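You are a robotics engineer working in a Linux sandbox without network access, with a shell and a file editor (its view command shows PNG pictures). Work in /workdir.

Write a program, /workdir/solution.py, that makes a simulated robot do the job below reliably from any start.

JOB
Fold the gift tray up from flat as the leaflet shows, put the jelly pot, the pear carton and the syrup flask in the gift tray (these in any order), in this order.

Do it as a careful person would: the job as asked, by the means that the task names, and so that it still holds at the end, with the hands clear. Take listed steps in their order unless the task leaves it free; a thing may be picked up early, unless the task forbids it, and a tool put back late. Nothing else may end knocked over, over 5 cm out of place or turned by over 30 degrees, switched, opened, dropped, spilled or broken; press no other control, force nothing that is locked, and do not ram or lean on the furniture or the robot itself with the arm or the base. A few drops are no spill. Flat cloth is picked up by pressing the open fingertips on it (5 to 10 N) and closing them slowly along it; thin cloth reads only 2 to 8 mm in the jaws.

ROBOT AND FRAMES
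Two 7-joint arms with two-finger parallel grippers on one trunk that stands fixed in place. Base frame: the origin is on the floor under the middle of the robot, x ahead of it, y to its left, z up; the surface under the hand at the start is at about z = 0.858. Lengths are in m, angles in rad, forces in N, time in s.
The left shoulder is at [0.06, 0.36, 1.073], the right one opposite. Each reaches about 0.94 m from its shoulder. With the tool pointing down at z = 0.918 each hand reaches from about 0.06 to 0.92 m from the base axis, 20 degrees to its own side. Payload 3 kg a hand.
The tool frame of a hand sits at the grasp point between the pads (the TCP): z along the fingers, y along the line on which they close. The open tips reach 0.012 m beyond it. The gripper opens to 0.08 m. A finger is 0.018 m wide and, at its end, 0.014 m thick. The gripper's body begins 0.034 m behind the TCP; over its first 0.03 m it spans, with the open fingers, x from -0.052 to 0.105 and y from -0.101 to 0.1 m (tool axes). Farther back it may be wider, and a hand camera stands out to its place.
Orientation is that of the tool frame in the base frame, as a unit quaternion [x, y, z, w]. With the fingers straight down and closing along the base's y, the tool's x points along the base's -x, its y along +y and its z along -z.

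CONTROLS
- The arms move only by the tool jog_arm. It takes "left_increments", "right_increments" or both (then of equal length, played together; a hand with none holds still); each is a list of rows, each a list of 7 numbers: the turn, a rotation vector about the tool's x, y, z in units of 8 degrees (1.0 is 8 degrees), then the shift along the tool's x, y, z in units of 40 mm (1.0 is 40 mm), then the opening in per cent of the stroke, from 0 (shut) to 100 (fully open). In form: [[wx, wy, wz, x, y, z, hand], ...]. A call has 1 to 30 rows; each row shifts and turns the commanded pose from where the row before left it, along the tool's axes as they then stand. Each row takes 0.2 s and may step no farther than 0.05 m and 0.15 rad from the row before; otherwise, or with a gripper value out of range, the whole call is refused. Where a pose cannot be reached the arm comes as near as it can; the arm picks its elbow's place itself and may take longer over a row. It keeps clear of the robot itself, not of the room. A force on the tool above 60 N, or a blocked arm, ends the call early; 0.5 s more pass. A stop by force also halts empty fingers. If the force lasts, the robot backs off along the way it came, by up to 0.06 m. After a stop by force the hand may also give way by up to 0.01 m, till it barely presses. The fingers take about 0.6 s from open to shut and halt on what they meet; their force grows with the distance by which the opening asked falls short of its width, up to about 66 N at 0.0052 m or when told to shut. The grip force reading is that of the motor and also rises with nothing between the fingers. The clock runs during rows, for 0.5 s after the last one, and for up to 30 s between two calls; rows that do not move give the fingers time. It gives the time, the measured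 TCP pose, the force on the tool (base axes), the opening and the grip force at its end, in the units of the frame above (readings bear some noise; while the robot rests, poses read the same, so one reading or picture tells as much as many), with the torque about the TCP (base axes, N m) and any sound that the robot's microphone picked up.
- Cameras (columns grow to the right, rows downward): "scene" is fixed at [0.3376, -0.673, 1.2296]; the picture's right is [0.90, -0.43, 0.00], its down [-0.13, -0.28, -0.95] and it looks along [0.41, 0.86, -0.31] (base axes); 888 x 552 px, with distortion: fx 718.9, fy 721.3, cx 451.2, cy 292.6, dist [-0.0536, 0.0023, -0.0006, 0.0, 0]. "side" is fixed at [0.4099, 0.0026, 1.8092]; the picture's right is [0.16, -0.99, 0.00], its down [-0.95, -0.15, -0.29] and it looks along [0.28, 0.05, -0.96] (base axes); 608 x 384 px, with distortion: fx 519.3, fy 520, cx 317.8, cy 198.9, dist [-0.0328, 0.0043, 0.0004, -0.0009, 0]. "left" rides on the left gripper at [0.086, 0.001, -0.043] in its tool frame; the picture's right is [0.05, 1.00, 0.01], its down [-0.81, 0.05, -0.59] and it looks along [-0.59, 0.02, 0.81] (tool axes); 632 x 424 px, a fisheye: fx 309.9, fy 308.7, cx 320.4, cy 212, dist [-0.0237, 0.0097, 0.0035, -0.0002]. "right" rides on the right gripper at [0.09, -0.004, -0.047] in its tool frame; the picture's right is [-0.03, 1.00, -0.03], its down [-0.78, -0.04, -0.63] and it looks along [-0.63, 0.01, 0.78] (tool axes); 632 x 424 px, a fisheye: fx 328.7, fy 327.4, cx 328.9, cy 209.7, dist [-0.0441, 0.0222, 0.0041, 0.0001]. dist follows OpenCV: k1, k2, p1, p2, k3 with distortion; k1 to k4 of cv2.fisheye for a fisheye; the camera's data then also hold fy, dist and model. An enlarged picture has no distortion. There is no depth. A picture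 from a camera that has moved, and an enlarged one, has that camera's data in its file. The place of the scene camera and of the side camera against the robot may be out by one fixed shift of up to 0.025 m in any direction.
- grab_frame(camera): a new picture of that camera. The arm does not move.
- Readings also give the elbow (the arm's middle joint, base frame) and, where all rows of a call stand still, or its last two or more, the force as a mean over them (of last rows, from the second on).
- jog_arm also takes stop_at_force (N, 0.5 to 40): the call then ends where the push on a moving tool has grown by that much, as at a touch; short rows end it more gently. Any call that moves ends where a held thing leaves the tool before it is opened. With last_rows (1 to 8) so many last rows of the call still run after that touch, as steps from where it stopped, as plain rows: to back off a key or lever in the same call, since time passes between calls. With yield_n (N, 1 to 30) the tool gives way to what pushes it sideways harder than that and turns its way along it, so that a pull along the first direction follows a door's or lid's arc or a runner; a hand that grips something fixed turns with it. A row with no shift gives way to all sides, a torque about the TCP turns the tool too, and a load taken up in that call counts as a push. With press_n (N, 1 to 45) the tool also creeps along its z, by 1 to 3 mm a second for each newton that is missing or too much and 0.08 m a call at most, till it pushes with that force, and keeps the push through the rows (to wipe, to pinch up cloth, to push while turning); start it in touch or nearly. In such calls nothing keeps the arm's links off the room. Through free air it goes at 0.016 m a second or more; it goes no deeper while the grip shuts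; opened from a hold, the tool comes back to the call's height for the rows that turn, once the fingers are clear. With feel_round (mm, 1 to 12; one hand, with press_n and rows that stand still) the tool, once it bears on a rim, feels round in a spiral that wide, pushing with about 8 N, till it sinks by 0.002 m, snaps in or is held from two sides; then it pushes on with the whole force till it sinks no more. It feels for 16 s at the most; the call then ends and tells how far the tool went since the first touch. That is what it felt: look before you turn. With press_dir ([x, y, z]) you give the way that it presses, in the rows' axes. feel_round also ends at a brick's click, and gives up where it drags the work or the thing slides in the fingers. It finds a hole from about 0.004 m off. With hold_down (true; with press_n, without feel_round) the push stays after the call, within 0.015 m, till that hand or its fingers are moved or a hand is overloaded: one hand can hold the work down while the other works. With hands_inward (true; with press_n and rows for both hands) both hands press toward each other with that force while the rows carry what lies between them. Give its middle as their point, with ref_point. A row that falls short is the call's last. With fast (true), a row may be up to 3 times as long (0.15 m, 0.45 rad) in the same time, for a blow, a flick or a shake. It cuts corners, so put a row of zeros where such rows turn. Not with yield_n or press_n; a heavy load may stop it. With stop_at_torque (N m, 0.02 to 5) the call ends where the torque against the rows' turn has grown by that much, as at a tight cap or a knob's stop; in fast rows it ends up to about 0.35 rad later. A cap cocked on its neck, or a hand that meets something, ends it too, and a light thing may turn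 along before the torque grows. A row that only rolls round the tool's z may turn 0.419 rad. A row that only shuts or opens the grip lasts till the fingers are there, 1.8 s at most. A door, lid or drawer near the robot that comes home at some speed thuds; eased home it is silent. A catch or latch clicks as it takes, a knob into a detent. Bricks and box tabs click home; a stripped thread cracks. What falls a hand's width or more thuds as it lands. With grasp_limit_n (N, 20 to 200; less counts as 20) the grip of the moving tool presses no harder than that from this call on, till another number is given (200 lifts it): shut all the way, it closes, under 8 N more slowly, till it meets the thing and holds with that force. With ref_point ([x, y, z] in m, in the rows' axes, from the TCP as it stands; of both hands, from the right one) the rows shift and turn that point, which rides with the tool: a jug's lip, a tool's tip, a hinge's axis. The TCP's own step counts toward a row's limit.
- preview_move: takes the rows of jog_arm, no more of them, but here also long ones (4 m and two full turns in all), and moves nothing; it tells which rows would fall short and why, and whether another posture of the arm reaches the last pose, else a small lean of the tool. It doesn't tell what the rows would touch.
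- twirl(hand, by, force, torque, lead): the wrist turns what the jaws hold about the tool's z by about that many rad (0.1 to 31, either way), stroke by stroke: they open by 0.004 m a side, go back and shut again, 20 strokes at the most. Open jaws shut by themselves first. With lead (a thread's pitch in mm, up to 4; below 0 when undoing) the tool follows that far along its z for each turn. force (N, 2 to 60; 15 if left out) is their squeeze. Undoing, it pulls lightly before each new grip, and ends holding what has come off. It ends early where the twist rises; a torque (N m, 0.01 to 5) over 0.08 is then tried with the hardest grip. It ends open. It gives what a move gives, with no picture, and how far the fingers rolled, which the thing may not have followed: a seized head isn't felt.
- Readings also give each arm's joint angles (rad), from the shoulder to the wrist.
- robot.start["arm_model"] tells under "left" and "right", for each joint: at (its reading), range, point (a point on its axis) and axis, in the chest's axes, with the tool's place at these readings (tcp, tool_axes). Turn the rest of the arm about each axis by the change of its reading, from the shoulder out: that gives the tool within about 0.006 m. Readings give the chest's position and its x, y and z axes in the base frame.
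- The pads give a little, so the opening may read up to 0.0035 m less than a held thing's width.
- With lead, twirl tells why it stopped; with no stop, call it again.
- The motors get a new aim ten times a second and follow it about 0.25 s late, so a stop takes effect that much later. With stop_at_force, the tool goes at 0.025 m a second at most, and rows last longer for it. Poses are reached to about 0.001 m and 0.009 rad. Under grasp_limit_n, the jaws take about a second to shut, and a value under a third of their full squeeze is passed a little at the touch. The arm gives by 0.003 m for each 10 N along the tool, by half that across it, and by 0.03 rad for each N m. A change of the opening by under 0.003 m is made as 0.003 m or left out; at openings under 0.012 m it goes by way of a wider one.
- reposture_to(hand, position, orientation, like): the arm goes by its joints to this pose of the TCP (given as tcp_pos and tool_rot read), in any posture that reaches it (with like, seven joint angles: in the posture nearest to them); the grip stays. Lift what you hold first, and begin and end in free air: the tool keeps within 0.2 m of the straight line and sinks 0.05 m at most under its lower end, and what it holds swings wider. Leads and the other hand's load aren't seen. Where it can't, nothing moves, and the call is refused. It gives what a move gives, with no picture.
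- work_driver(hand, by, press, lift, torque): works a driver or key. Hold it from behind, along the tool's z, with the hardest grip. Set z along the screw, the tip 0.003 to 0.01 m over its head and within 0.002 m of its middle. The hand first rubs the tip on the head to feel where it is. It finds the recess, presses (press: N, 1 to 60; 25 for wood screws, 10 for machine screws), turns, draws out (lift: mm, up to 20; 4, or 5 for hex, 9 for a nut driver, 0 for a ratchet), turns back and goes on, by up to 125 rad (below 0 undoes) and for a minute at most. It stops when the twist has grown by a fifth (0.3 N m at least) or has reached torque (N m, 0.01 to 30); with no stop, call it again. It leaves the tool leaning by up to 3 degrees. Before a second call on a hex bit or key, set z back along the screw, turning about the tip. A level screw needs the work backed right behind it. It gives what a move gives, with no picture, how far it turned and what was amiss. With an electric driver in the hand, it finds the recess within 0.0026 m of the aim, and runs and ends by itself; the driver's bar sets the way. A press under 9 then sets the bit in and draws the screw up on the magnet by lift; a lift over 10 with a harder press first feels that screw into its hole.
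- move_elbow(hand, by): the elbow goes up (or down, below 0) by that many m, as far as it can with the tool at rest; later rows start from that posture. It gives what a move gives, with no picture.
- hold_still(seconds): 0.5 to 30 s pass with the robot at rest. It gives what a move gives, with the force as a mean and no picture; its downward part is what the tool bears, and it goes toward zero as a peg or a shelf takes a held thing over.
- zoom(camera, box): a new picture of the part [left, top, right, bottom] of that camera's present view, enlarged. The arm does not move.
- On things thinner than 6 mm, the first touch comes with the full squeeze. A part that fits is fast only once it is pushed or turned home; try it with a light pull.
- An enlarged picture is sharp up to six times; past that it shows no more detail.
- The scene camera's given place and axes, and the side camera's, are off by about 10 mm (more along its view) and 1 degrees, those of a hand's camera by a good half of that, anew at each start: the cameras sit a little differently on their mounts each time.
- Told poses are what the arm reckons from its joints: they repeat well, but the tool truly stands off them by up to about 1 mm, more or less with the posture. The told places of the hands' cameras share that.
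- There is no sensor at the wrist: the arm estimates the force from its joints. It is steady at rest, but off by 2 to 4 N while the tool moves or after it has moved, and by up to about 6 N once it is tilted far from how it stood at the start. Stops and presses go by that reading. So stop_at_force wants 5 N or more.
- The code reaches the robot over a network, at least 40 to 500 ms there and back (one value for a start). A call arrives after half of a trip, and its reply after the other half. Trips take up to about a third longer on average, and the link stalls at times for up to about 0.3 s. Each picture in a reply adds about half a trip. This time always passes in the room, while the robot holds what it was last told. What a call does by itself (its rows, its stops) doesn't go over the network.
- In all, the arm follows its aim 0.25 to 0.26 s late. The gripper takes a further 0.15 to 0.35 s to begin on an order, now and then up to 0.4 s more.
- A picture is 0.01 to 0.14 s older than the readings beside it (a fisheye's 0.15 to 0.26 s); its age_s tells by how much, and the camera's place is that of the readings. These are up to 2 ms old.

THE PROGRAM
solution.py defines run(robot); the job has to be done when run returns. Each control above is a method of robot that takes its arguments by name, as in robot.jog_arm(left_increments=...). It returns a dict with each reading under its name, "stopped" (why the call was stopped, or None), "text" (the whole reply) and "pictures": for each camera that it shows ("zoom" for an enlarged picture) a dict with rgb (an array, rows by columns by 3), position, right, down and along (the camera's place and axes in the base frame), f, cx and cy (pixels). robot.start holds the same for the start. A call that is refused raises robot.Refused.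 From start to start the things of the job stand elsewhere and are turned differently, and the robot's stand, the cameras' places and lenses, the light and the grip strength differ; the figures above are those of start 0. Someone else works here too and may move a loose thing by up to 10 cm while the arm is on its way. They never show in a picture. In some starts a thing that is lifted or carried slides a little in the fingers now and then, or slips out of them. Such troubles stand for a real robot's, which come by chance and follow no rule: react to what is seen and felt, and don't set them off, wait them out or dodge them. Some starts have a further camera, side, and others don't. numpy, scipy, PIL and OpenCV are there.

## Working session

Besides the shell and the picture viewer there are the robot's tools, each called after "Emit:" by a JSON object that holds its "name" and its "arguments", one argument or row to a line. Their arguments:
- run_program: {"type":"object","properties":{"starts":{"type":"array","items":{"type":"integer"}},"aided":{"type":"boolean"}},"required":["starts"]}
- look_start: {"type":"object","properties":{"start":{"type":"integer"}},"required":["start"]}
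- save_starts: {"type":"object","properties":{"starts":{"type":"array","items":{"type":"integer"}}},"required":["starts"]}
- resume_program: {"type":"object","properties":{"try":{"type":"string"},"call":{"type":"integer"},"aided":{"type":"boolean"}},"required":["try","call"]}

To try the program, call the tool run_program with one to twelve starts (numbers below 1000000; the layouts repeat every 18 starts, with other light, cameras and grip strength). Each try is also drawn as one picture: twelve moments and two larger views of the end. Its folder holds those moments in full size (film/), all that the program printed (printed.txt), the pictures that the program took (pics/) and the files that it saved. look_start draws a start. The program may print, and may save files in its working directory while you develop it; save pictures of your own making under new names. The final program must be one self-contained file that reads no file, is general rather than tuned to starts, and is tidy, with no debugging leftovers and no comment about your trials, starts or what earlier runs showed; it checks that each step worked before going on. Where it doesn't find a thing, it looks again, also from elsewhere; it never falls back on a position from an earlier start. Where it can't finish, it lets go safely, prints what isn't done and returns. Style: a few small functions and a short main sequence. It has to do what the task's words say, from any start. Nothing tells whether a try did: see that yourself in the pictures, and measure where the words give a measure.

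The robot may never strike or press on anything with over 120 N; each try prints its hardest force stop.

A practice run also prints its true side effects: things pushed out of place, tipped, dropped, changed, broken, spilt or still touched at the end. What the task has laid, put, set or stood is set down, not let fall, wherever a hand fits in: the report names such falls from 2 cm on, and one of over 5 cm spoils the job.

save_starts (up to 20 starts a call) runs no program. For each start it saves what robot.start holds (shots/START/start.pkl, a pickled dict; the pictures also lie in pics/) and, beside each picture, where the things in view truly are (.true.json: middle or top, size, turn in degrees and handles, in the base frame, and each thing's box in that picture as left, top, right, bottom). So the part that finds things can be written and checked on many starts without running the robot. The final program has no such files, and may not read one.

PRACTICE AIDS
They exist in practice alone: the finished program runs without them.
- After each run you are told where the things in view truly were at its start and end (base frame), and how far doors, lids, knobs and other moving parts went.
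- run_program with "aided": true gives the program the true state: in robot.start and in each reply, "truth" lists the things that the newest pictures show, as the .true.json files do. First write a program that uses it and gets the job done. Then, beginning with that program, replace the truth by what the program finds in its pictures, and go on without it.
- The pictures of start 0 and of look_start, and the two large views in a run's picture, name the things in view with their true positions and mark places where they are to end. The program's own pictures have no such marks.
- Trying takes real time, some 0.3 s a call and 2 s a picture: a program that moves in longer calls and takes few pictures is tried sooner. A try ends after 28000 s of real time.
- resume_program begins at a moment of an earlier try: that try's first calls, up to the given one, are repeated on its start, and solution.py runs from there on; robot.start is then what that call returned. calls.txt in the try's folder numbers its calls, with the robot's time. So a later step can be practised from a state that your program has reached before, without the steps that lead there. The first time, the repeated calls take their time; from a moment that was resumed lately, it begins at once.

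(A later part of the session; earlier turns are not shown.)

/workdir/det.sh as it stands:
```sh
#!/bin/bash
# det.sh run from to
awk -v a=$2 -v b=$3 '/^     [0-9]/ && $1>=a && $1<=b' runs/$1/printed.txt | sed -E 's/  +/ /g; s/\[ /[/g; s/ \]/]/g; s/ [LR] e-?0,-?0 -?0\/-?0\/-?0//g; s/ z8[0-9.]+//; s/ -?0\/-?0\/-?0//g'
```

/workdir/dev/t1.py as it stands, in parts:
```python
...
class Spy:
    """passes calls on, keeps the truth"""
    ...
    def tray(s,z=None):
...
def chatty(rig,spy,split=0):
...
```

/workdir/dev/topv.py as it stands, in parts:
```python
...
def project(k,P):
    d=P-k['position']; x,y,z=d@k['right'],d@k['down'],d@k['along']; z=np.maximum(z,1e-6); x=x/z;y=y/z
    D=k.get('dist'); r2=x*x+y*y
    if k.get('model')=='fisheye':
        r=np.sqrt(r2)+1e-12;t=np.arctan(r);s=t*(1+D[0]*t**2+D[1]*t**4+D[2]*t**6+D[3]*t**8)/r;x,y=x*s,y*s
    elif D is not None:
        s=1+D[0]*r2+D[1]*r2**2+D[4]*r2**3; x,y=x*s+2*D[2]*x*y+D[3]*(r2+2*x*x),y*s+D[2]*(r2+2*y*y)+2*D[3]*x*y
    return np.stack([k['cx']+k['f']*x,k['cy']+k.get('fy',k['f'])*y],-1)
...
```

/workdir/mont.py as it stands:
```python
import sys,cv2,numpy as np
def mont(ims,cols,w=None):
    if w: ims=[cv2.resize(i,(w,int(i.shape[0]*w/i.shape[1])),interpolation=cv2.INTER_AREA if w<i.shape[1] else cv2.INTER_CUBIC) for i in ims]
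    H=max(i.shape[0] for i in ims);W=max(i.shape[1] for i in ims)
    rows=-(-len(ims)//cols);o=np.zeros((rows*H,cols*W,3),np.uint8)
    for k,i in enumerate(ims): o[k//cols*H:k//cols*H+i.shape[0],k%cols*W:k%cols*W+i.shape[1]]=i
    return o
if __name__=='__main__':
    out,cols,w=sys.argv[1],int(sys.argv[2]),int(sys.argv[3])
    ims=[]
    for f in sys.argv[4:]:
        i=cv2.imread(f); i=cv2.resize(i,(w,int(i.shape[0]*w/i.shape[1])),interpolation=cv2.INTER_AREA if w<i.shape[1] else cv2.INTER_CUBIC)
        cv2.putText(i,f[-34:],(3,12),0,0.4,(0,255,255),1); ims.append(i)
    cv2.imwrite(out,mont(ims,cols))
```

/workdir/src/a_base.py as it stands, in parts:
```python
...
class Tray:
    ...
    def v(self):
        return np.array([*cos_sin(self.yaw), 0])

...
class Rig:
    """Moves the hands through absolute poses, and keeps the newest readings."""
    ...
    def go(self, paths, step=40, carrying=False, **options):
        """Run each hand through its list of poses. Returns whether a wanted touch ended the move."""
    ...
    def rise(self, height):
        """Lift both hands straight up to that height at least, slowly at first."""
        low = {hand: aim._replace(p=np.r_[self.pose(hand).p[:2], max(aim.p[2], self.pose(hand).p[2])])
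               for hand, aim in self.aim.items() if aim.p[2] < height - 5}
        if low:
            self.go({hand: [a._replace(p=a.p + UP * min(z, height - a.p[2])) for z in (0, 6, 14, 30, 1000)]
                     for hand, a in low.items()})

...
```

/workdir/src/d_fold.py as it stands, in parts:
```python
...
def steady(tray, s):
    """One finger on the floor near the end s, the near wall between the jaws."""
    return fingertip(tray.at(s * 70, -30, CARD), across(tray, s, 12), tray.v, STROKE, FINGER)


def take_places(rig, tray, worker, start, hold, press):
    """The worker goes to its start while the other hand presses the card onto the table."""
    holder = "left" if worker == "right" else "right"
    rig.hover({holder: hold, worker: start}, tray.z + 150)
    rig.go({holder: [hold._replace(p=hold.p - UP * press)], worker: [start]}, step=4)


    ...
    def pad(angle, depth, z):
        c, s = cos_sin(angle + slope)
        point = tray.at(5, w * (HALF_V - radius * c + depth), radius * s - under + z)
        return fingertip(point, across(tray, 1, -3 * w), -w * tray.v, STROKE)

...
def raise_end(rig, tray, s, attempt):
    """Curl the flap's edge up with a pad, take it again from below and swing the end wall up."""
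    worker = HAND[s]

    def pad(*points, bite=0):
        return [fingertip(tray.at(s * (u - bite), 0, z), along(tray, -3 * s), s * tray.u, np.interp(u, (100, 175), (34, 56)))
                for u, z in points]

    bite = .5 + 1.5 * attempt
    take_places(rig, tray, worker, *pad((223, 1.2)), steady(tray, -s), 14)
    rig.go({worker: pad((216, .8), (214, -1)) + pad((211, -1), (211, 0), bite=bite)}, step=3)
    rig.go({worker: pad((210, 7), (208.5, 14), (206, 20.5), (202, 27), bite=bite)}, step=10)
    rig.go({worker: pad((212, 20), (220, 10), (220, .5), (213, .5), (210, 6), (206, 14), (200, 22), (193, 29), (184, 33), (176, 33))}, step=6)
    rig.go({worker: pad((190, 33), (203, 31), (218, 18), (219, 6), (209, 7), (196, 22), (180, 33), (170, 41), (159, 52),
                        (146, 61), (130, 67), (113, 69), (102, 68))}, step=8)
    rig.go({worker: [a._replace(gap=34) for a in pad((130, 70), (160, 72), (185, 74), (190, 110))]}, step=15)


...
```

Emit:
{"name": "resume_program", "arguments": {
  "try": "056_start16",
  "call": 84,
  "aided": true
}}

```text
start 16: the program ran to its end; ended at 255 s after 45 calls; force stops 0; side effects: none; picture: runs/059_start16/film.png
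truly, at the start (base frame, m): gift tray middle [0.594, 0.168, 0.865], turned -91.0 degrees; jelly pot middle [0.663, -0.171, 0.909], turned -73.0 degrees; gift tray inside top [0.598, 0.168, 0.867], turned -91.0 degrees; pear carton middle [0.72, -0.132, 0.922], turned 164.0 degrees; syrup flask middle [0.8, -0.08, 0.944], turned -76.0 degrees; gift tray left front ear middle [0.507, 0.309, 0.865], turned to 0.0 degrees (shut 90.0, open 0.0); gift tray front wall middle [0.503, 0.17, 0.865], turned to 0.0 degrees (shut 90.0, open 0.0); gift tray left outer wall middle [0.596, 0.305, 0.865], turned to 0.0 degrees (shut 90.0, open 0.0); gift tray right inner wall middle [0.591, -0.024, 0.865], turned to 0.0 degrees (shut 90.0, open 0.0); gift tray left wall top middle [0.597, 0.333, 0.865], turned to 0.0 degrees (shut 90.0, open 0.0); gift tray left inner wall middle [0.597, 0.36, 0.865], turned to 0.0 degrees (shut 90.0, open 0.0); gift tray right wall top middle [0.591, 0.003, 0.865], turned to 0.0 degrees (shut 90.0, open 0.0); gift tray right board middle [0.732, -0.138, 0.87], turned -58.0 degrees; gift tray right front ear middle [0.502, 0.03, 0.865], turned to 0.0 degrees (shut 90.0, open 0.0); gift tray right outer wall middle [0.592, 0.031, 0.865], turned to 0.0 degrees (shut 90.0, open 0.0); juice glass middle [0.514, 0.501, 0.906], turned 103.0 degrees
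truly, at the end (base frame, m): gift tray middle [0.511, 0.151, 0.865], turned -88.0 degrees; jelly pot middle [0.663, -0.171, 0.909], turned -73.0 degrees; gift tray inside top [0.515, 0.151, 0.867], turned -88.0 degrees; pear carton middle [0.72, -0.132, 0.922], turned 164.0 degrees; syrup flask middle [0.8, -0.08, 0.944], turned -76.0 degrees; gift tray left front ear middle [0.466, 0.265, 0.892], turned to 78.3 degrees (shut 90.0, open 0.0); gift tray right front ear middle [0.474, 0.034, 0.892], turned to 79.3 degrees (shut 90.0, open 0.0); gift tray right back ear middle [0.555, 0.035, 0.891], turned to 75.9 degrees (shut 90.0, open 0.0); gift tray front wall middle [0.441, 0.148, 0.889], turned to 82.1 degrees (shut 90.0, open 0.0); gift tray right wall top middle [0.517, -0.014, 0.865], turned to -0.3 degrees (shut 90.0, open 0.0); gift tray right outer wall middle [0.516, 0.013, 0.865], turned to 0.4 degrees (shut 90.0, open 0.0); gift tray right inner wall middle [0.517, -0.041, 0.865], turned to -0.5 degrees (shut 90.0, open 0.0); gift tray left inner wall middle [0.506, 0.315, 0.924], turned to 12.7 degrees (shut 90.0, open 0.0); gift tray left wall top middle [0.506, 0.301, 0.9], turned to 5.4 degrees (shut 90.0, open 0.0); gift tray left outer wall middle [0.507, 0.282, 0.882], turned to 42.9 degrees (shut 90.0, open 0.0); gift tray left back ear middle [0.547, 0.267, 0.891], turned to 80.4 degrees (shut 90.0, open 0.0)
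truly, parts that move: gift tray left front ear turns from 90 (shut) to 0 (open) degrees: 0 at the start, -78.7 to 151.6 on the way, 78.3 at the end; gift tray front wall turns from 90 (shut) to 0 (open) degrees: 0 at the start, -0.1 to 161 on the way, 82.1 at the end; gift tray left outer wall turns from 90 (shut) to 0 (open) degrees: 0 at the start, 0 to 90.7 on the way, 42.9 at the end; gift tray right inner wall turns from 90 (shut) to 0 (open) degrees: 0 at the start, -0.6 to 12.6 on the way, -0.5 at the end; gift tray left wall top turns from 90 (shut) to 0 (open) degrees: 0 at the start, 0 to 18 on the way, 5.4 at the end; gift tray left inner wall turns from 90 (shut) to 0 (open) degrees: 0 at the start, 0 to 31.8 on the way, 12.7 at the end; gift tray right wall top turns from 90 (shut) to 0 (open) degrees: 0 at the start, -0.7 to 12.9 on the way, -0.3 at the end; gift tray right front ear turns from 90 (shut) to 0 (open) degrees: 0 at the start, -78.7 to 154.7 on the way, 79.3 at the end
                                                                                                                                                                                                                                                                                                                                                                                                                                                                                                                                                                                                                                                                                                                                                                                                                                                                                                                                                                                                                                                                                                                                                                                                                                                                                                                                                                                                                                          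                                                                                                                                                                                                                                                                                                                                                                                                                                                                                                                                                                                                                                                                                                                                                                                                                                                                                                                                                                                                                                                                                                                                                        .
```

```bash
cd /workdir && ./det.sh 059_start16 0 100 | sed -E 's/ w 90,90//' | cut -c1-170
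```

```text
 2 l[195.6 0.9 34.1] F[-0.3 0.6 1.3] g56 r[-69.5 -79.7 45.4] F[-2. 0.9 0.3] g80 (504.8 149.4 2.0) w 86,82 L e77,77 R e76,79
 3 l[193.5 -1.8 14.7] F[0.3 0.6 1.4] g56 r[-70.8 -79.5 22.4] F[-5.3 -2.2 20.7] g79 (506.4 150.8 2.0) w 86,82 L e77,77 R e76,79
 4 l[186.4 -1.9 14.2] F[4.5 -2.8 4.4] g56 r[-70.7 -79.5 22.3] F[-5.2 -1.8 20.3] g79 (506.4 150.8 2.0) w 86,82 L e77,77 R e76,79
 5 l[185.6 -1.9 14.4] F[10. 0.4 3.9] g57 r[-70.7 -78.9 22.2] F[-7.3 -1.6 20.4] g79 (506.6 150.0 2.0) w 86,82 L e77,77 R e76,79
 6 l[184.2 -2.2 27.2] F[12.1 1.4 0.6] g57 r[-70.3 -79.3 22.1] F[-8.1 -0.9 20.4] g79 (507.2 149.2 2.0) w 86,82 L e77,77 3/5/4 R e76,79
 7 l[177.5 -2. 41.8] F[10.5 -0. 5.2] g57 r[-70.5 -79.3 22.2] F[-8.5 -0.8 20.7] g79 (507.2 149.2 2.0) w 86,82 L e77,77 -0/16/17 R e76,79
 8 l[191.7 -2.5 23.7] F[-0.5 0.6 0.8] g56 r[-70.4 -79.3 22.3] F[-6.4 -0.2 20.5] g79 (507.2 149.6 2.0) w 86,82 L e77,77 0/1/2 R e76,79
 9 l[186. -3.1 14.3] F[4.1 -0.8 3.3] g56 r[-70.4 -79.4 22.4] F[-6.1 0.4 19.8] g79 (507.2 149.6 2.0) w 86,82 L e77,77 -0/1/2 R e76,79
 10 l[182.5 -3.1 27.9] F[12. 1.8 3.2] g57 r[-70.7 -79.2 22.2] F[-8.2 -0.2 20.4] g79 (507.6 149.0 1.8) w 86,82 L e77,77 -0/9/10 R e76,79
 11 l[166.9 -3.3 42.9] F[3.8 1. 2.2] g56 r[-70.6 -79.1 22.2] F[-9.2 0. 20.5] g79 (507.6 148.4 1.8) w 86,82 L e77,78 4/18/32 R e76,79
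 12 l[149.3 -3.6 46.3] F[2.3 0.4 0.3] g56 r[-70.3 -79.2 22.2] F[-8.5 0.1 20.5] g79 (507.8 148.4 1.8) w 86,82 L e77,94 22/15/26 R e76,79
 13 l[175.3 -3.6 44.3] F[-0.1 -0.4 0.5] g56 r[-70.5 -79.2 22.2] F[-6.6 0.9 19.6] g79 (507.8 149.2 1.8) w 86,82 L e77,77 13/9/17 R e76,79
 14 l[191. -3.8 19.3] F[0.3 0.8 1.4] g56 r[-70.4 -79.2 22.3] F[-6.3 1. 19.9] g79 (507.8 149.2 1.8) w 86,82 L e77,77 6/6/13 R e76,79
 15 l[167.4 -4.5 35.7] F[0.4 -0.3 0.1] g56 r[-70.5 -79.2 22.2] F[-5.8 0.7 20.4] g79 (507.8 149.4 1.8) w 86,82 L e77,77 16/8/16 R e76,79
 16 l[143.2 -3.6 53.9] F[2. -0.2 -0.1] g54 r[-70.5 -79.3 22.2] F[-6. 1.3 19.7] g79 (507.8 149.4 1.8) w 86,82 L e77,77 32/13/23 R e76,79
 17 l[121.7 -3.3 74.2] F[1.1 0.8 0.6] g47 r[-70.5 -79.2 22.2] F[-5.8 1.1 19.6] g79 (507.8 149.4 1.8) w 86,82 L e84,82 56/12/20 R e76,79
 18 l[93.8 -4.1 81.8] F[1.3 1.3 1.5] g38 r[-70.3 -80.1 22.3] F[-5.6 1.5 19.4] g79 (508.6 149.2 1.8) w 84,82 L e89,89 86/10/17 R e76,79
 19 l[85.5 -3.8 81.2] F[4.7 -0.3 2.] g35 r[-70.3 -80.1 22.3] F[-6. 1.4 19.7] g79 (508.6 149.2 1.8) w 84,82 L e92,91 91/16/22 R e76,79
 20 l[134.3 -4.7 84.9] F[-0.1 0.4 1.2] g35 r[-70.2 -80. 22.3] F[-6.5 1.5 19.8] g79 (508.6 149.2 1.8) w 84,82 L e84,83 58/7/14 R e76,79
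 21 l[161.7 -4.8 123.7] F[-0.2 0.8 1.7] g35 r[-70.2 -80. 22.3] F[-5.7 1.3 19.8] g79 (508.6 149.2 1.8) w 84,82 L e81,79 45/6/13 R e76,79
 22 l[160.6 -4.8 150.5] F[0.2 0.3 0.9] g35 r[-70.2 -79.8 150.7] F[-1.5 2.1 -1.7] g80 (508.4 149.0 1.8) w 84,82 L e81,79 45/6/13 R e76,79
 24 l[68.6 -80.3 46.3] F[-1.5 -0.3 1.3] g80 r[-196. 0.4 35.4] F[-0.7 1.2 1.6] g56 (508.4 149.0 1.8) w 84,82 L e81,79 45/6/13 R e76,79
 25 l[70.1 -80. 21.9] F[1.1 -5.4 26.5] g79 r[-196. -1.6 14.6] F[0.3 1.8 1.6] g56 (509.8 148.8 2.0) w 84,82 L e80,78 43/6/13 R e76,79
 26 l[70.1 -79.9 21.9] F[1. -5.4 26.2] g79 r[-188.8 -1.2 14.2] F[-4.8 1.3 4.2] g56 (509.8 148.8 2.0) w 84,82 L e80,78 43/5/13 R e76,79
 27 l[70.1 -79.9 21.9] F[1.3 -5.3 26.1] g79 r[-185.9 -0.8 14.1] F[-7.1 0.4 2.7] g57 (509.8 148.8 2.0) w 84,82 L e80,78 43/5/13 R e76,79
 28 l[70. -79.9 22.2] F[3.1 -4.2 26.1] g79 r[-184.5 -0.5 26.8] F[-9.6 2.5 0.5] g57 (510.4 149.2 2.0) w 84,82 L e80,78 43/5/13 R e76,79 4/4/3
 29 l[69.9 -79.8 22.2] F[4.1 -3.7 25.5] g79 r[-179.8 -0.3 40.3] F[-11.4 2.7 2.] g57 (510.4 149.8 2.0) w 84,82 L e80,78 43/5/13 R e76,79 3/13/13
 30 l[69.8 -79.9 22.2] F[3.6 -4.2 26.8] g79 r[-194. -2.2 23.3] F[-0.7 2.1 0.9] g56 (510.6 149.8 2.0) w 84,82 L e80,78 43/5/13 R e76,79 1/-1/-1
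 31 l[69.8 -79.9 22.2] F[3.1 -3.7 26.1] g79 r[-187.4 -2. 14.] F[-3.2 0.9 3.4] g56 (510.6 149.8 2.0) w 84,82 L e80,78 43/5/13 R e76,79
 32 l[70. -79.8 22.2] F[2.9 -3.7 26.] g79 r[-179.4 -2.4 27.7] F[-0.6 1.8 -0.4] g56 (510.6 149.6 2.0) w 84,82 L e80,78 43/5/13 R e76,79
 33 l[69.9 -79.8 22.2] F[3.2 -3.7 26.1] g79 r[-166.4 -2.1 42.1] F[-0.7 0.5 -0.4] g56 (510.6 149.6 2.0) w 84,82 L e80,78 43/5/13 R e76,79
 34 l[69.9 -79.8 22.2] F[3.7 -4. 26.1] g79 r[-149.3 -1.9 46.8] F[-2.2 0.9 0.8] g56 (510.6 149.6 2.0) w 84,82 L e80,78 43/5/13 R e76,94
 35 l[69.8 -79.7 22.2] F[4.5 -4.1 26.8] g79 r[-176.4 -1.7 44.6] F[-0.1 1.6 2.] g56 (510.6 149.6 2.0) w 84,82 L e80,78 43/5/13 R e76,79
 36 l[69.8 -79.7 22.2] F[3.8 -4.4 27.4] g79 r[-192.9 -2.3 19.4] F[-1.2 0.8 1.5] g56 (510.6 149.6 2.0) w 84,82 L e80,78 43/5/13 R e76,79
 37 l[69.7 -79.6 22.2] F[3.5 -4.1 26.5] g79 r[-169.4 -2.1 35.3] F[-1.2 0.2 0.5] g56 (510.6 149.6 2.0) w 84,82 L e80,78 43/5/13 R e76,79
 38 l[69.7 -79.6 22.2] F[3.5 -3.9 26.6] g79 r[-144.4 -2.1 54.6] F[-1.4 0.4 0.9] g56 (510.6 149.6 2.0) w 84,82 L e80,78 43/5/13 R e76,79
 39 l[69.9 -79.6 22.2] F[3.1 -3.6 26.1] g79 r[-123.3 -1.8 74.] F[-1. 0.2 0.5] g48 (510.6 149.4 2.0) w 84,82 L e80,78 43/5/13 R e76,79
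 40 l[69.9 -79.6 22.2] F[2.9 -3.9 26.9] g79 r[-95.5 -2. 81.7] F[-1.1 0.8 -0.1] g38 (510.6 149.4 2.0) w 84,82 L e80,78 43/5/13 R e76,79
 41 l[69.8 -80.2 22.2] F[3.3 -3.6 26.3] g79 r[-86.7 -2.2 80.6] F[-1.7 0.4 0.2] g35 (511.2 149.6 2.0) w 84,82 L e80,78 43/5/13 R e76,79
 42 l[69.8 -80. 22.3] F[4.4 -3.2 25.9] g79 r[-135.5 -2.1 85.] F[-0.9 0.5 1.4] g35 (511.2 149.6 2.0) w 84,82 L e80,78 43/5/13 R e76,79
 43 l[69.7 -80. 22.3] F[3.5 -3.3 25.8] g79 r[-162.5 -2.9 123.7] F[-0.5 0.6 -0.3] g35 (511.2 149.6 2.0) w 84,82 L e80,78 43/5/13 R e76,79
 44 l[69.4 -80.5 150.6] F[0.1 0.3 -0.3] g80 r[-163.1 -1.5 149.6] F[-0.9 1. -0.1] g35 (511.4 150.4 1.8) w 84,82 L e80,78 43/5/13 R e76,79
```

```bash
cd /workdir && ./det.sh 056_start16 84 150 | sed -E 's/ w [0-9]+,[0-9]+//; s/ e[0-9]+,[0-9]+//g; s/ [lr]\[-?[67][0-9]\.[0-9]? -[78][0-9.]+ [0-9.]+\] F\[[^]]*\] g[0-9]+//' | cut -c1-130; echo; ./det.sh 056_start2 84 150 | sed -E 's/ w [0-9]+,[0-9]+//; s/ e[0-9]+,[0-9]+//g; s/ [lr]\[-?[67][0-9]\.[0-9]? -[78][0-9.]+ [0-9.]+\] F\[[^]]*\] g[0-9]+//' | cut -c1-130
```

```text
 85 l[195.1 0.7 34.4] F[-0.3 0.4 1.1] g56 (504.8 149.4 2.0) L R
 86 l[194.3 -1.5 14.8] F[-0.1 0.5 0.] g56 (505.6 150.8 2.0) L R
 87 l[185.7 -1.1 14.4] F[10.5 -0.1 3.] g57 (505.6 150.8 2.0) L R
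 88 l[159.6 -1.3 52.1] F[0.1 0. -0.6] g56 (506.2 149.8 2.2) L 0/1/5 R
 89 l[86.8 -2.8 81.2] F[0.5 1.5 1.1] g34 (507.4 148.0 2.2) L 0/3/35 R
 90 l[164.2 -2.8 123.1] F[-0.6 1. -1.] g34 (507.4 148.2 2.2) L 0/3/35 R
 91 l[163.6 -2.6 149.4] F[-0.7 0.7 -0.4] g34 (507.2 149.0 2.4) L 0/3/35 R
 92 l[139.2 0.4 169.5] F[0.2 -0.1 1.4] g80 r[-140.2 0.6 169.7] F[-2.6 2.5 0.7] g80 (507.2 149.0 2.4) L 0/3/35 R
 95 l[195.4 0.1 34.8] F[-1. 0.8 0.9] g56 (507.2 149.0 2.4) L 0/3/35 R
 96 l[195.4 -0.8 14.8] F[-0.5 -0.1 0.8] g56 (508.6 149.8 2.7) L 0/3/35 R
 97 l[181.3 -1.1 14.4] F[1.6 -0.3 4.1] g56 (508.6 149.8 2.7) L 0/3/35 R
 98 l[158.7 -1.4 52.8] F[0.5 0.1 1.1] g56 (508.8 149.8 2.7) L 5/8/54 R
 99 l[85.4 -3.2 81.6] F[1.4 1.3 2.] g35 (509.4 150.0 2.2) L 68/14/73 R
 100 l[161.9 -2.3 123.2] F[0.4 1.4 1.] g35 (509.4 150.0 2.2) L 32/4/38 R
 101 l[162.3 -0.5 149.6] F[-0.2 -0.1 1.7] g35 (508.8 150.0 2.4) L 31/4/38 R
 102 l[140.1 1.5 170.7] F[0.4 0.7 0.] g79 r[-139.8 0.2 169.3] F[-1.2 2.3 0.] g80 (508.8 150.0 2.4) L 31/4/38 R
 105 l[202.3 -0.1 96.1] F[-1. -0.8 1.8] g0 (508.8 150.0 2.4) L 31/4/38 R
 106 l[200. -2.8 76.7] F[-0. 0.9 1.] g0 (510.8 151.8 2.2) L 31/4/38 R
 107 l[102.2 -2.9 68.7] F[0.4 0.2 4.1] g52 (511.4 152.2 2.2) L 90/15/76 R
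 108 l[109.6 -2.3 33.6] F[2.5 -0.5 5.3] g9 (511.8 152.0 2.7) L 91/59/120 R
 109 l[110.1 -1.1 23.7] F[3.8 -0.7 13.1] g9 (511.8 152.0 2.7) L 90/60/119 R
 110 l[109.8 -1. 20.7] F[7.9 -4.4 25.7] g9 (511.8 152.0 2.7) L 90/61/118 R
 111 l[109.9 -0.6 20.1] F[7.5 -5.6 34.] g10 (511.8 152.0 2.7) L 90/67/112 R
 112 l[109.9 -1.1 18.3] F[8.1 -6.8 36.9] g10 (511.8 152.0 2.4) L 90/83/98 R
 113 l[108.8 -2.6 18.8] F[-0.2 0.8 4.1] g79 (511.8 152.0 2.7) L 90/82/98 R
 114 l[108.6 -2.1 151.5] F[-0.4 0.2 -0.3] g79 (511.2 152.6 2.7) L 89/82/98 R
 115 l[138.9 0.1 170.6] F[-0.1 -0.4 -1.] g79 r[-140.5 1.2 169.9] F[-0.9 2. 0.6] g80 (511.2 152.6 2.7) L 89/82/98 R
 118 r[-194.7 -0.5 35.1] F[-0.9 0.4 1.1] g56 (511.2 152.6 2.7) L 89/82/98 R
 119 r[-195.3 -2.4 14.5] F[-0.3 1.4 2.9] g56 (513.2 152.2 2.9) L 89/82/98 R
 120 r[-186. -2. 14.1] F[-9.2 -0.8 6.5] g57 (513.2 152.2 2.9) L 89/82/98 R
 121 r[-160.5 -2.9 52.3] F[-1.9 -0.1 0.] g56 (513.8 152.8 2.9) L 89/82/98 R 0/0/4
 122 r[-85.3 -3.4 79.5] F[-1.2 0.9 0.5] g35 (514.8 152.8 3.0) L 89/82/98 R -0/1/4
 123 r[-162.5 -3.9 123.] F[-0.9 0.4 -0.1] g35 (514.8 152.8 3.0) L 89/82/98 R -0/1/5
 124 r[-162.1 -2.6 148.9] F[-0.5 0.5 0.] g35 (515.0 152.2 3.0) L 89/82/98 R 0/1/5
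 125 l[141.1 0.6 169.8] F[-1.4 1.1 0.5] g79 r[-139. 1.1 169.7] F[-1.9 1.3 0.4] g79 (515.0 152.2 3.0) L 89/82/98 R 0/1/5
 128 r[-194.9 -0.9 34.6] F[-0.8 0.1 1.3] g56 (515.0 152.2 3.0) L 89/82/98 R 0/1/5
 129 r[-195.3 -0.9 14.9] F[-1. 0.8 0.9] g56 (516.6 151.4 2.7) L 89/82/98 R 0/1/5
 130 r[-185.4 -0.5 13.9] F[-10.6 -0.6 3.4] g57 (517.0 151.6 2.8) L 89/82/98 R -0/2/5
 131 r[-160.8 -0.7 53.3] F[-7. 1.2 2.4] g56 (517.0 151.8 2.8) L 89/82/98 R 1/25/39
 132 r[-85.8 -2.7 81.1] F[-3.4 1.8 2.2] g35 (517.8 151.6 3.0) L 89/82/98 R 90/16/22
 133 r[-162.4 -3.5 123.2] F[-1. 0.7 0.1] g34 (517.8 151.6 3.0) L 89/82/98 R 43/9/16
 134 r[-162.8 -2.4 149.7] F[-0.2 0.2 0.] g34 (517.6 151.8 2.9) L 89/82/98 R 43/9/16
 135 l[139.5 -0.4 169.9] F[0.1 0.2 0.3] g79 r[-140.6 1.5 169.5] F[-0.2 1.4 1.6] g80 (517.6 151.8 2.9) L 89/82/98 R 43/9/16
 138 r[-201.9 -0.7 96.3] F[0.3 0.8 0.5] g0 (517.6 151.8 2.9) L 89/82/98 R 43/9/16
 139 r[-201.9 -3.8 75.7] F[0.6 1.3 1.6] g0 (519.8 151.0 3.2) L 89/82/98 R 43/9/16
 140 r[-103.4 -3.3 68.6] F[-2. 2.2 2.1] g52 (520.4 151.0 3.4) L 89/82/98 R 90/52/35
 141 r[-109.6 -3.2 34.] F[-3.8 -1.9 8.2] g10 (520.6 151.0 3.2) L 89/82/98 R 90/77/104
 142 r[-109.9 -2.3 24.3] F[-4.8 -0.3 14.6] g10 (520.6 151.0 3.2) L 90/82/98 R 90/80/101
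 143 r[-109.1 -3.8 23.8] F[-1.8 0.4 0.3] g80 (520.6 151.0 3.2) L 90/82/98 R 90/80/99
 144 r[-109.5 -2.3 149.7] F[-1.6 1.2 -0.1] g80 (520.0 151.0 3.2) L 90/82/98 R 90/80/99
 145 l[141.5 0.1 170.5] F[-0.1 0.2 -0.4] g79 r[-139.8 0.7 169.9] F[-1.9 1. 0.5] g80 (520.6 151.0 3.2) L 90/82/98 R 90/80/99

 84 r[-147.7 44.3 76.8] F[0. 1.1 -0.3] g0 (503.8 200.4 -0.3) L R e78,-39
 85 r[-113.1 -112. 42.] F[-0.4 -1.3 0.] g0 (503.8 200.4 -0.3) L R e78,-39
 86 r[-84.7 -32.8 41.8] F[-2. -0.8 1.1] g0 (504.2 200.4 -0.3) L R
 87 r[-147.2 -45.8 77.2] F[1.2 0.7 -0.9] g0 (504.2 200.4 -0.3) L R
 88 r[-146.9 -46.1 149.7] F[-0.1 0.1 0.4] g0 (504.8 200.0 -0.3) L R
 89 l[140.2 -0. 171.] F[0.2 1. -0.2] g80 r[-139.8 -1.1 170.7] F[0.8 -0.2 1.1] g80 (504.8 200.0 -0.3) L R
 92 l[195.4 0.8 33.8] F[0.6 0.5 -0.8] g56 (504.8 200.0 -0.3) L R
 93 l[195.2 -0.8 15.2] F[0.8 -0. 1.7] g56 (505.0 200.0 -0.3) L R
 94 l[185.5 -0.8 14.6] F[8.5 0.2 1.] g57 (505.0 200.2 -0.3) L R
 95 l[162.7 -0.6 56.1] F[7.3 0.2 7.5] g57 (505.0 200.2 -0.3) L -0/20/41 R
 96 l[84.8 -1.2 82.2] F[1.3 -0.1 2.2] g34 (505.2 200.2 -0.3) L 68/19/67 R
 97 l[162.4 -0.2 123.4] F[-0.1 0.6 1.2] g34 (505.6 200.2 -0.2) L 31/8/34 R
 98 l[162.1 -0.6 150.1] F[-1. 0.1 0.7] g34 (505.2 200.2 -0.3) L 31/8/34 R
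 99 l[139.5 -0.5 171.1] F[0.2 -0.4 0.3] g80 r[-139.9 1.7 169.6] F[-0.8 -0.5 0.2] g80 (505.2 200.2 -0.3) L 31/8/34 R
 102 l[202.6 0. 96.2] F[1.4 0.6 1.] g0 (505.2 200.2 -0.3) L 31/8/34 R
 103 l[201.2 -2.4 76.7] F[0.7 0.3 0.6] g0 (505.8 200.4 -0.7) L 31/8/34 R
 104 l[103.5 -1.4 68.6] F[2.7 0.9 2.8] g52 (506.2 200.4 -0.7) L 91/22/69 R
 105 l[109.7 -0.8 32.8] F[2.6 0.1 3.6] g10 (506.2 200.8 -0.3) L 91/54/123 R
 106 l[110.3 0.3 28.6] F[3.2 -5.4 25.3] g9 (506.4 200.8 -0.2) L 90/60/119 R
 107 l[110. 1.3 21.3] F[4.4 -1.7 25.9] g9 (506.4 200.8 -0.2) L 90/61/118 R
 108 l[109.9 1.4 20.1] F[5.8 -3. 33.1] g9 (506.4 200.8 -0.2) L 90/62/117 R
 109 l[110.2 1.6 19.7] F[5.9 -5.9 39.4] g9 (506.4 200.8 -0.2) L 90/68/112 R
 110 l[110.1 2.1 18.3] F[5.4 -8.3 43.2] g10 (506.4 200.8 -0.2) L 90/80/101 R
 111 l[110. 1.8 17.6] F[5.1 -10.3 48.2] g10 (506.6 200.8 -0.2) L 90/84/96 R
 112 l[109. -0.6 18.2] F[0.2 -1.4 5.3] g80 (505.8 201.0 -0.0) L 89/83/96 R
 113 l[108.1 -1.9 150.8] F[0.2 -0.1 -0.4] g80 (506.2 201.2 -0.0) L 89/83/96 R
 114 l[139.1 -0.4 170.6] F[0.1 1.3 -0.3] g80 r[-141. 0.6 170.2] F[0.5 0.2 0.8] g80 (506.2 201.2 -0.0) L 89/83/96 R
 117 r[-194.6 1.1 35.6] F[1.1 -0.6 1.1] g56 (506.2 201.2 -0.0) L 89/83/96 R
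 118 r[-195.9 -0.9 14.7] F[0.7 -0.8 0.5] g56 (506.8 201.2 -0.0) L 89/83/96 R
 119 r[-186.1 -0.6 13.7] F[-7.1 -1.5 3.2] g57 (506.8 201.2 -0.0) L 89/83/96 R
 120 r[-164.7 -0.2 55.] F[-7.1 -1.6 7.3] g57 (507.6 202.0 -0.0) L 89/83/96 R -0/21/36
 121 r[-87.2 -1.5 81.8] F[-1.7 1.4 4.8] g35 (507.6 202.0 -0.0) L 89/83/96 R 68/24/59
 122 r[-164.5 -1.3 123.] F[0.3 0.1 -1.3] g35 (507.8 202.0 -0.0) L 89/83/96 R 30/10/30
 123 r[-165.1 -0.5 149.1] F[-0.3 0. 0.2] g35 (507.8 201.8 -0.0) L 89/83/96 R 30/10/30
 124 l[140.4 0.3 169.9] F[-1. 0.8 -0.2] g80 r[-141. 0.3 170.] F[-0.3 -0.9 0.1] g80 (508.2 202.0 -0.0) L 89/83/96 R 30/10/30
 127 r[-202. -0.1 95.8] F[-1.4 -1.5 2.6] g0 (508.2 202.0 -0.0) L 89/83/96 R 30/10/30
 128 r[-202.3 -0.5 75.2] F[-0. -0.9 2.4] g0 (508.6 202.2 -0.2) L 89/83/96 R 30/10/30
 129 r[-104.4 -1.3 67.8] F[-3.1 -0.9 4.6] g52 (508.8 202.2 -0.0) L 89/83/96 R 90/29/63
 130 r[-109.5 -1.5 31.5] F[4.2 -1.1 1.6] g10 (509.2 202.0 -0.2) L 89/83/96 R 91/50/125
 131 r[-110.2 -0.7 27.] F[-3.2 -5.6 20.4] g9 (509.2 202.0 -0.2) L 89/83/96 R 91/59/120
 132 r[-110.1 0.1 20.3] F[-3. -3.3 22.] g9 (509.2 202.0 -0.2) L 89/83/96 R 90/60/119
 133 r[-110.1 0.2 20.1] F[-5.4 -6.8 30.6] g9 (509.2 202.0 -0.2) L 89/83/96 R 90/62/118
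 134 r[-110.3 0.5 19.5] F[-5.3 -7.1 34.9] g9 (509.2 202.0 -0.2) L 89/83/96 R 90/67/113
 135 r[-110.3 0.8 18.] F[-5.9 -7.6 37.4] g9 (509.2 202.0 -0.2) L 89/83/96 R 90/81/99
 136 r[-109.9 -1. 18.7] F[1. 0.1 4.6] g80 (509.2 202.0 -0.2) L 89/83/96 R 90/80/99
 137 r[-109.6 -1.1 149.6] F[0.2 -2.2 -0.1] g80 (509.2 202.0 -0.2) L 89/83/96 R 90/80/99
 138 l[140.8 -0.7 171.5] F[1. -0. 0.4] g80 r[-139. -0.5 169.6] F[-1.1 -1. 0.1] g80 (509.4 202.0 -0.2) L 89/83/96 R 90/80/99
```

```bash
cd /workdir && python3 - <<'E'
s=open('src/d_fold.py').read()
a=s.index("    bite = .5 + 1.5 * attempt"); b=s.index("                        (146, 61)")
s=s[:a]+'''    take_places(rig, tray, worker, *pad((223, 1.2)), steady(tray, -s), 17)
    rig.go({worker: pad((216, .8), (214, -1)) + pad((210.5, -1), (210.5, 0), bite=attempt)}, step=3)
    rig.go({worker: pad((209, 7), (206, 14), (203, 20.5), (199, 27), (192.5, 34), (186, 38), bite=attempt)}, step=10)
    rig.go({worker: pad((203, 31), (218, 18), (219, 6), (209, 7), (196, 22), (180, 33), (170, 41), (159, 52),
'''+s[b:]
open('src/d_fold.py','w').write(s)
E
cat > dev/t3.py <<'E'
def run(robot):
    spy=Spy(robot); rig=Rig(spy); spy.grab_frame(camera='left'); chatty(rig,spy,0)
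    try:
        t=spy.tray()
        for s in (1,-1):
            for f in raise_end,lock_end:
                f(rig,spy.tray(t.z),s,0); rig.rise(t.z+150); spy.grab_frame(camera='left')
    finally: print(' '*3000+'.')
E
cat src/a_base.py src/d_fold.py dev/t1.py dev/t3.py > solution.py
cat > ends.sh <<'E'
./det.sh $1 ${2:-0} ${3:-999} | sed -E 's/ w [0-9]+,[0-9]+//; s/ e[0-9]+,[0-9]+//g; s/ [lr]\[-?[67][0-9]\.[0-9]? -[78][0-9.]+ [0-9.]+\] F\[[^]]* ([-0-9.]+)\] g[0-9]+/ H\1/' | cut -c1-130
E
chmod +x ends.sh
```

```text
(no output)
```

Emit:
{"name": "resume_program", "arguments": {
  "try": "056_start16",
  "call": 84,
  "aided": true
}}

```text
start 16: the program ran to its end; ended at 275 s after 36 calls; force stops 0; side effects: none; picture: runs/060_start16/film.png
truly, at the start (base frame, m): gift tray middle [0.594, 0.168, 0.865], turned -91.0 degrees; jelly pot middle [0.663, -0.171, 0.909], turned -73.0 degrees; gift tray inside top [0.598, 0.168, 0.867], turned -91.0 degrees; pear carton middle [0.72, -0.132, 0.922], turned 164.0 degrees; syrup flask middle [0.8, -0.08, 0.944], turned -76.0 degrees; gift tray left front ear middle [0.507, 0.309, 0.865], turned to 0.0 degrees (shut 90.0, open 0.0); gift tray front wall middle [0.503, 0.17, 0.865], turned to 0.0 degrees (shut 90.0, open 0.0); gift tray left outer wall middle [0.596, 0.305, 0.865], turned to 0.0 degrees (shut 90.0, open 0.0); gift tray right inner wall middle [0.591, -0.024, 0.865], turned to 0.0 degrees (shut 90.0, open 0.0); gift tray left wall top middle [0.597, 0.333, 0.865], turned to 0.0 degrees (shut 90.0, open 0.0); gift tray left inner wall middle [0.597, 0.36, 0.865], turned to 0.0 degrees (shut 90.0, open 0.0); gift tray right wall top middle [0.591, 0.003, 0.865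], turned to 0.0 degrees (shut 90.0, open 0.0); gift tray right board middle [0.732, -0.138, 0.87], turned -58.0 degrees; gift tray right front ear middle [0.502, 0.03, 0.865], turned to 0.0 degrees (shut 90.0, open 0.0); gift tray right outer wall middle [0.592, 0.031, 0.865], turned to 0.0 degrees (shut 90.0, open 0.0); juice glass middle [0.514, 0.501, 0.906], turned 103.0 degrees
truly, at the end (base frame, m): gift tray middle [0.521, 0.15, 0.865], turned -88.0 degrees; jelly pot middle [0.663, -0.171, 0.909], turned -73.0 degrees; gift tray inside top [0.525, 0.15, 0.867], turned -88.0 degrees; pear carton middle [0.72, -0.132, 0.922], turned 164.0 degrees; syrup flask middle [0.8, -0.08, 0.944], turned -76.0 degrees; gift tray right wall top middle [0.526, 0.04, 0.914], turned to 80.0 degrees (shut 90.0, open 0.0); gift tray right inner wall middle [0.525, 0.044, 0.891], turned to 99.0 degrees (shut 90.0, open 0.0); gift tray right outer wall middle [0.526, 0.037, 0.889], turned to 89.5 degrees (shut 90.0, open 0.0); gift tray right front ear middle [0.488, 0.038, 0.888], turned to 89.6 degrees (shut 90.0, open 0.0); gift tray left wall top middle [0.516, 0.26, 0.914], turned to 79.7 degrees (shut 90.0, open 0.0); gift tray left front ear middle [0.479, 0.258, 0.888], turned to 89.6 degrees (shut 90.0, open 0.0); gift tray front wall middle [0.454, 0.147, 0.889], turned to 89.3 degrees (shut 90.0, open 0.0); gift tray left inner wall middle [0.517, 0.256, 0.891], turned to 99.3 degrees (shut 90.0, open 0.0); gift tray left outer wall middle [0.516, 0.263, 0.889], turned to 89.5 degrees (shut 90.0, open 0.0); gift tray left back ear middle [0.554, 0.262, 0.888], turned to 89.6 degrees (shut 90.0, open 0.0); gift tray back wall middle [0.588, 0.153, 0.889], turned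 to 89.3 degrees (shut 90.0, open 0.0)
truly, parts that move: gift tray left front ear turns from 90 (shut) to 0 (open) degrees: 0 at the start, 0 to 95.9 on the way, 89.6 at the end; gift tray front wall turns from 90 (shut) to 0 (open) degrees: 0 at the start, 0 to 89.3 on the way, 89.3 at the end; gift tray left outer wall turns from 90 (shut) to 0 (open) degrees: 0 at the start, -0.1 to 91.2 on the way, 89.5 at the end; gift tray right inner wall turns from 90 (shut) to 0 (open) degrees: 0 at the start, 0 to 110.4 on the way, 99 at the end; gift tray left wall top turns from 90 (shut) to 0 (open) degrees: 0 at the start, 0 to 81.1 on the way, 79.7 at the end; gift tray left inner wall turns from 90 (shut) to 0 (open) degrees: 0 at the start, 0 to 120.4 on the way, 99.3 at the end; gift tray right wall top turns from 90 (shut) to 0 (open) degrees: 0 at the start, 0 to 81.2 on the way, 80 at the end; gift tray right front ear turns from 90 (shut) to 0 (open) degrees: 0 at the start, 0 to 90 on the way, 89.6 at the end
                                                                                                                                                                                                                                                                                                                                                                                                                                                                                                                                                                                                                                                                                                                                                                                                                                                                                                                                                                                                                                                                                                                                                                                                                                                                                                                                                                                                                   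                                                                                                                                                                                                                                                                                                                                                                                                                                                                                                                                                                                                                                                                                                                                                                                                                                                                                                                                                                                                                                                                                                                                                                               .
```

```bash
cd /workdir && ./ends.sh 060_start16
```

```text
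 2 l[195.4 0.7 34.] F[-1.2 0.4 1.3] g56 H0.9 (504.8 149.4 2.0) L R
 3 l[193.3 -3. 15.6] F[-0.5 -0.1 -0.5] g56 H28.3 (506.8 151.2 1.8) L R
 4 l[185.7 -2.8 14.4] F[11.6 1.9 1.6] g57 H27.1 (507.0 150.8 1.8) L R
 5 l[161.3 -2.6 55.9] F[8.5 -0.6 9.7] g57 H26.7 (508.0 149.2 2.0) L -0/9/53 R
 6 l[84.5 -4.8 82.] F[2. 0.2 2.5] g35 H26.7 (509.2 149.6 2.0) L 91/8/36 R
 7 l[161.2 -3.7 123.7] F[-0. 0.7 0.3] g34 H26.7 (509.2 150.0 2.0) L 44/1/24 R
 8 l[160.3 -3.1 150.1] F[-0.4 -0.2 1.7] g34 H-0.7 (509.4 150.4 2.2) L 43/1/24 R
 10 l[201.6 -0.3 96.1] F[-1.3 0.9 0.6] g0 H0.3 (509.4 150.4 2.2) L 43/1/24 R
 11 l[201. -3.4 77.2] F[1.5 1.5 1.7] g0 H22.2 (511.2 151.2 1.8) L 43/1/24 R
 12 l[102.9 -4.1 70.4] F[1.9 1.3 2.7] g52 H21.9 (512.2 151.2 1.7) L 91/32/56 R
 13 l[110. -4.4 35.7] F[0. -0.7 6.9] g9 H21.3 (513.2 150.0 1.8) L 91/59/120 R
 14 l[109.9 -3.7 25.9] F[0.5 0.1 14.5] g9 H21.1 (513.2 150.0 1.8) L 90/60/119 R
 15 l[110. -4.2 20.8] F[0. -3.1 22.7] g9 H20.8 (513.4 150.0 1.8) L 90/61/118 R
 16 l[110.2 -3.8 20.1] F[3.7 -4.7 31.1] g9 H20.4 (513.4 150.0 1.8) L 90/68/112 R
 17 l[110.3 -3.6 18.9] F[3.6 -7. 35.] g10 H20.3 (513.4 150.0 1.8) L 90/81/99 R
 18 l[109.2 -3.3 19.8] F[-0. 0.5 1.2] g79 H21.4 (512.4 150.6 2.2) L 90/80/99 R
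 19 l[108.8 -4.3 151.5] F[0.3 0. -0.4] g79 H-0.5 (512.6 150.6 2.2) L 90/80/99 R
 21 H1.6 r[-195.8 -0.7 35.5] F[-1.3 1. 1.4] g56 (512.6 150.6 2.2) L 90/80/99 R
 22 H33.1 r[-195. -2.7 14.6] F[0.3 1.3 0.7] g56 (515.6 150.0 2.2) L 90/80/99 R
 23 H32.8 r[-186. -2.6 13.9] F[-8.9 0.7 4.4] g57 (515.6 150.0 2.2) L 90/80/99 R
 24 H32.1 r[-161.7 -2.3 55.4] F[-10. 2.1 10.9] g57 (516.2 150.8 2.4) L 90/80/99 R -0/10/52
 25 H32.5 r[-86.7 -4.5 80.3] F[-3.8 1.2 1.9] g35 (516.8 150.8 2.7) L 90/80/99 R 90/8/33
 26 H32.6 r[-162.1 -4.4 122.9] F[-1.1 0.1 -1.2] g34 (516.8 150.8 2.7) L 90/80/99 R 43/2/24
 27 H1.2 r[-162.5 -1.7 148.9] F[-1.4 0.6 -0.4] g34 (517.2 151.2 2.2) L 90/80/99 R 43/2/24
 29 H0.5 r[-202.1 0.6 95.6] F[-1.2 0.4 0.7] g0 (517.2 151.2 2.2) L 90/80/99 R 43/2/24
 30 H26.1 r[-201.3 -2.8 75.5] F[-1. 1.8 0.1] g0 (518.6 150.6 2.3) L 90/80/99 R 43/2/24
 31 H26. r[-103.9 -3.1 69.] F[-2.8 2.6 2.2] g52 (518.8 150.6 2.8) L 90/80/99 R 90/37/51
 32 H24.7 r[-109.7 -2.9 35.1] F[-0.2 4.6 6.3] g10 (519.4 150.8 2.7) L 90/80/99 R 90/70/110
 33 H24.3 r[-109.8 -2.9 26.] F[-2.8 1.4 16.4] g10 (519.4 150.8 2.7) L 90/80/99 R 90/81/99
 34 H24.7 r[-110.1 -3.2 25.7] F[-1.2 1.3 -0.1] g80 (519.4 150.8 2.4) L 90/80/99 R 90/80/99
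 35 H-0.4 r[-109.8 -3.7 150.5] F[-0.7 1.4 -0.1] g80 (519.4 150.0 2.4) L 90/80/99 R 90/80/99
```

```bash
cd /workdir && python3 - <<'E'
import pickle,sys,numpy as np,cv2
sys.path[:0]=['.','dev']
from topv import project
from mont import mont
L=pickle.load(open('runs/056_start2/log.pkl','rb'))
for i,e in enumerate(L): print(i,e['tag'],np.round([e['tray'][k] for k in ('x','y','yaw','z')],1),np.round(e['pose']['left'][0]),np.round(e['pose']['right'][0]))
print(L[0]['pics']['left'].keys())
e=L[0];t=e['tray'];a=np.radians(t['yaw']);v=np.array([np.cos(a),np.sin(a),0]);u=np.array([-v[1],v[0],0])
V,U=np.meshgrid(np.arange(-130,130,.2),np.arange(80,235,.2))
P=(np.array([t['x'],t['y'],t['z']+3])+U[...,None]*u+V[...,None]*v)/1000
k=e['pics']['left'];uv=project(k,P).astype('f4');im=cv2.remap(k['rgb'][...,::-1],uv[...,0],uv[...,1],2).copy()
b=mont([L[j]['pics']['left']['rgb'][...,::-1] for j in (-7,-4)],2)
cv2.imwrite('v/a.png',mont([im,b],1)[:775+424])
E
```

```text
0 flat [4.970e+02 2.010e+02 2.000e-01 8.555e+02] [ 498.  340. 1025.] [ 498.   61. 1026.]
1 flat [493.  200.   -0.  855.5] [ 492.  340. 1026.] [ 493.   60. 1025.]
2 flat [493.  200.   -0.  855.5] [ 493.  340. 1085.] [ 494.   59. 1085.]
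3 flat [493.  200.   -0.  855.5] [ 493.  340. 1026.] [ 493.   60. 1026.]
4 crease [4.956e+02 2.004e+02 2.000e-01 8.555e+02] [ 497.  340. 1043.] [ 498.   58. 1040.]
5 crease [494.4 201.4   1.2 855.5] [ 493.  341. 1040.] [ 495.   60. 1041.]
6 fold [500.2 201.   -0.  855.5] [ 500.  342. 1026.] [ 501.   60. 1026.]
7 fold [ 5.016e+02  2.000e+02 -2.000e-01  8.555e+02] [ 501.  341. 1026.] [ 503.   60. 1026.]
8 walls [ 5.016e+02  2.000e+02 -2.000e-01  8.555e+02] [ 503.  339. 1085.] [ 501.   60. 1086.]
9 walls [ 5.016e+02  2.000e+02 -2.000e-01  8.555e+02] [ 502.  340. 1026.] [ 502.   59. 1026.]
10 ears [ 5.032e+02  2.004e+02 -3.000e-01  8.555e+02] [ 503.  339. 1026.] [ 502.   61. 1025.]
11 ears [ 5.048e+02  2.000e+02 -3.000e-01  8.555e+02] [ 506.  340. 1026.] [ 503.   60. 1026.]
12 raise [ 5.052e+02  2.002e+02 -3.000e-01  8.555e+02] [ 505.  340. 1027.] [ 506.   60. 1025.]
13 lock [506.2 201.2  -0.  855.5] [ 506.  340. 1026.] [ 507.   60. 1026.]
14 raise [508.2 202.   -0.  855.5] [ 508.  342. 1025.] [ 508.   61. 1026.]
15 lock [ 5.094e+02  2.020e+02 -2.000e-01  8.555e+02] [ 509.  343. 1027.] [ 508.   63. 1025.]
dict_keys(['position', 'right', 'down', 'along', 'f', 'cx', 'cy', 'fy', 'dist', 'model', 'age_s', 'rgb'])
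```

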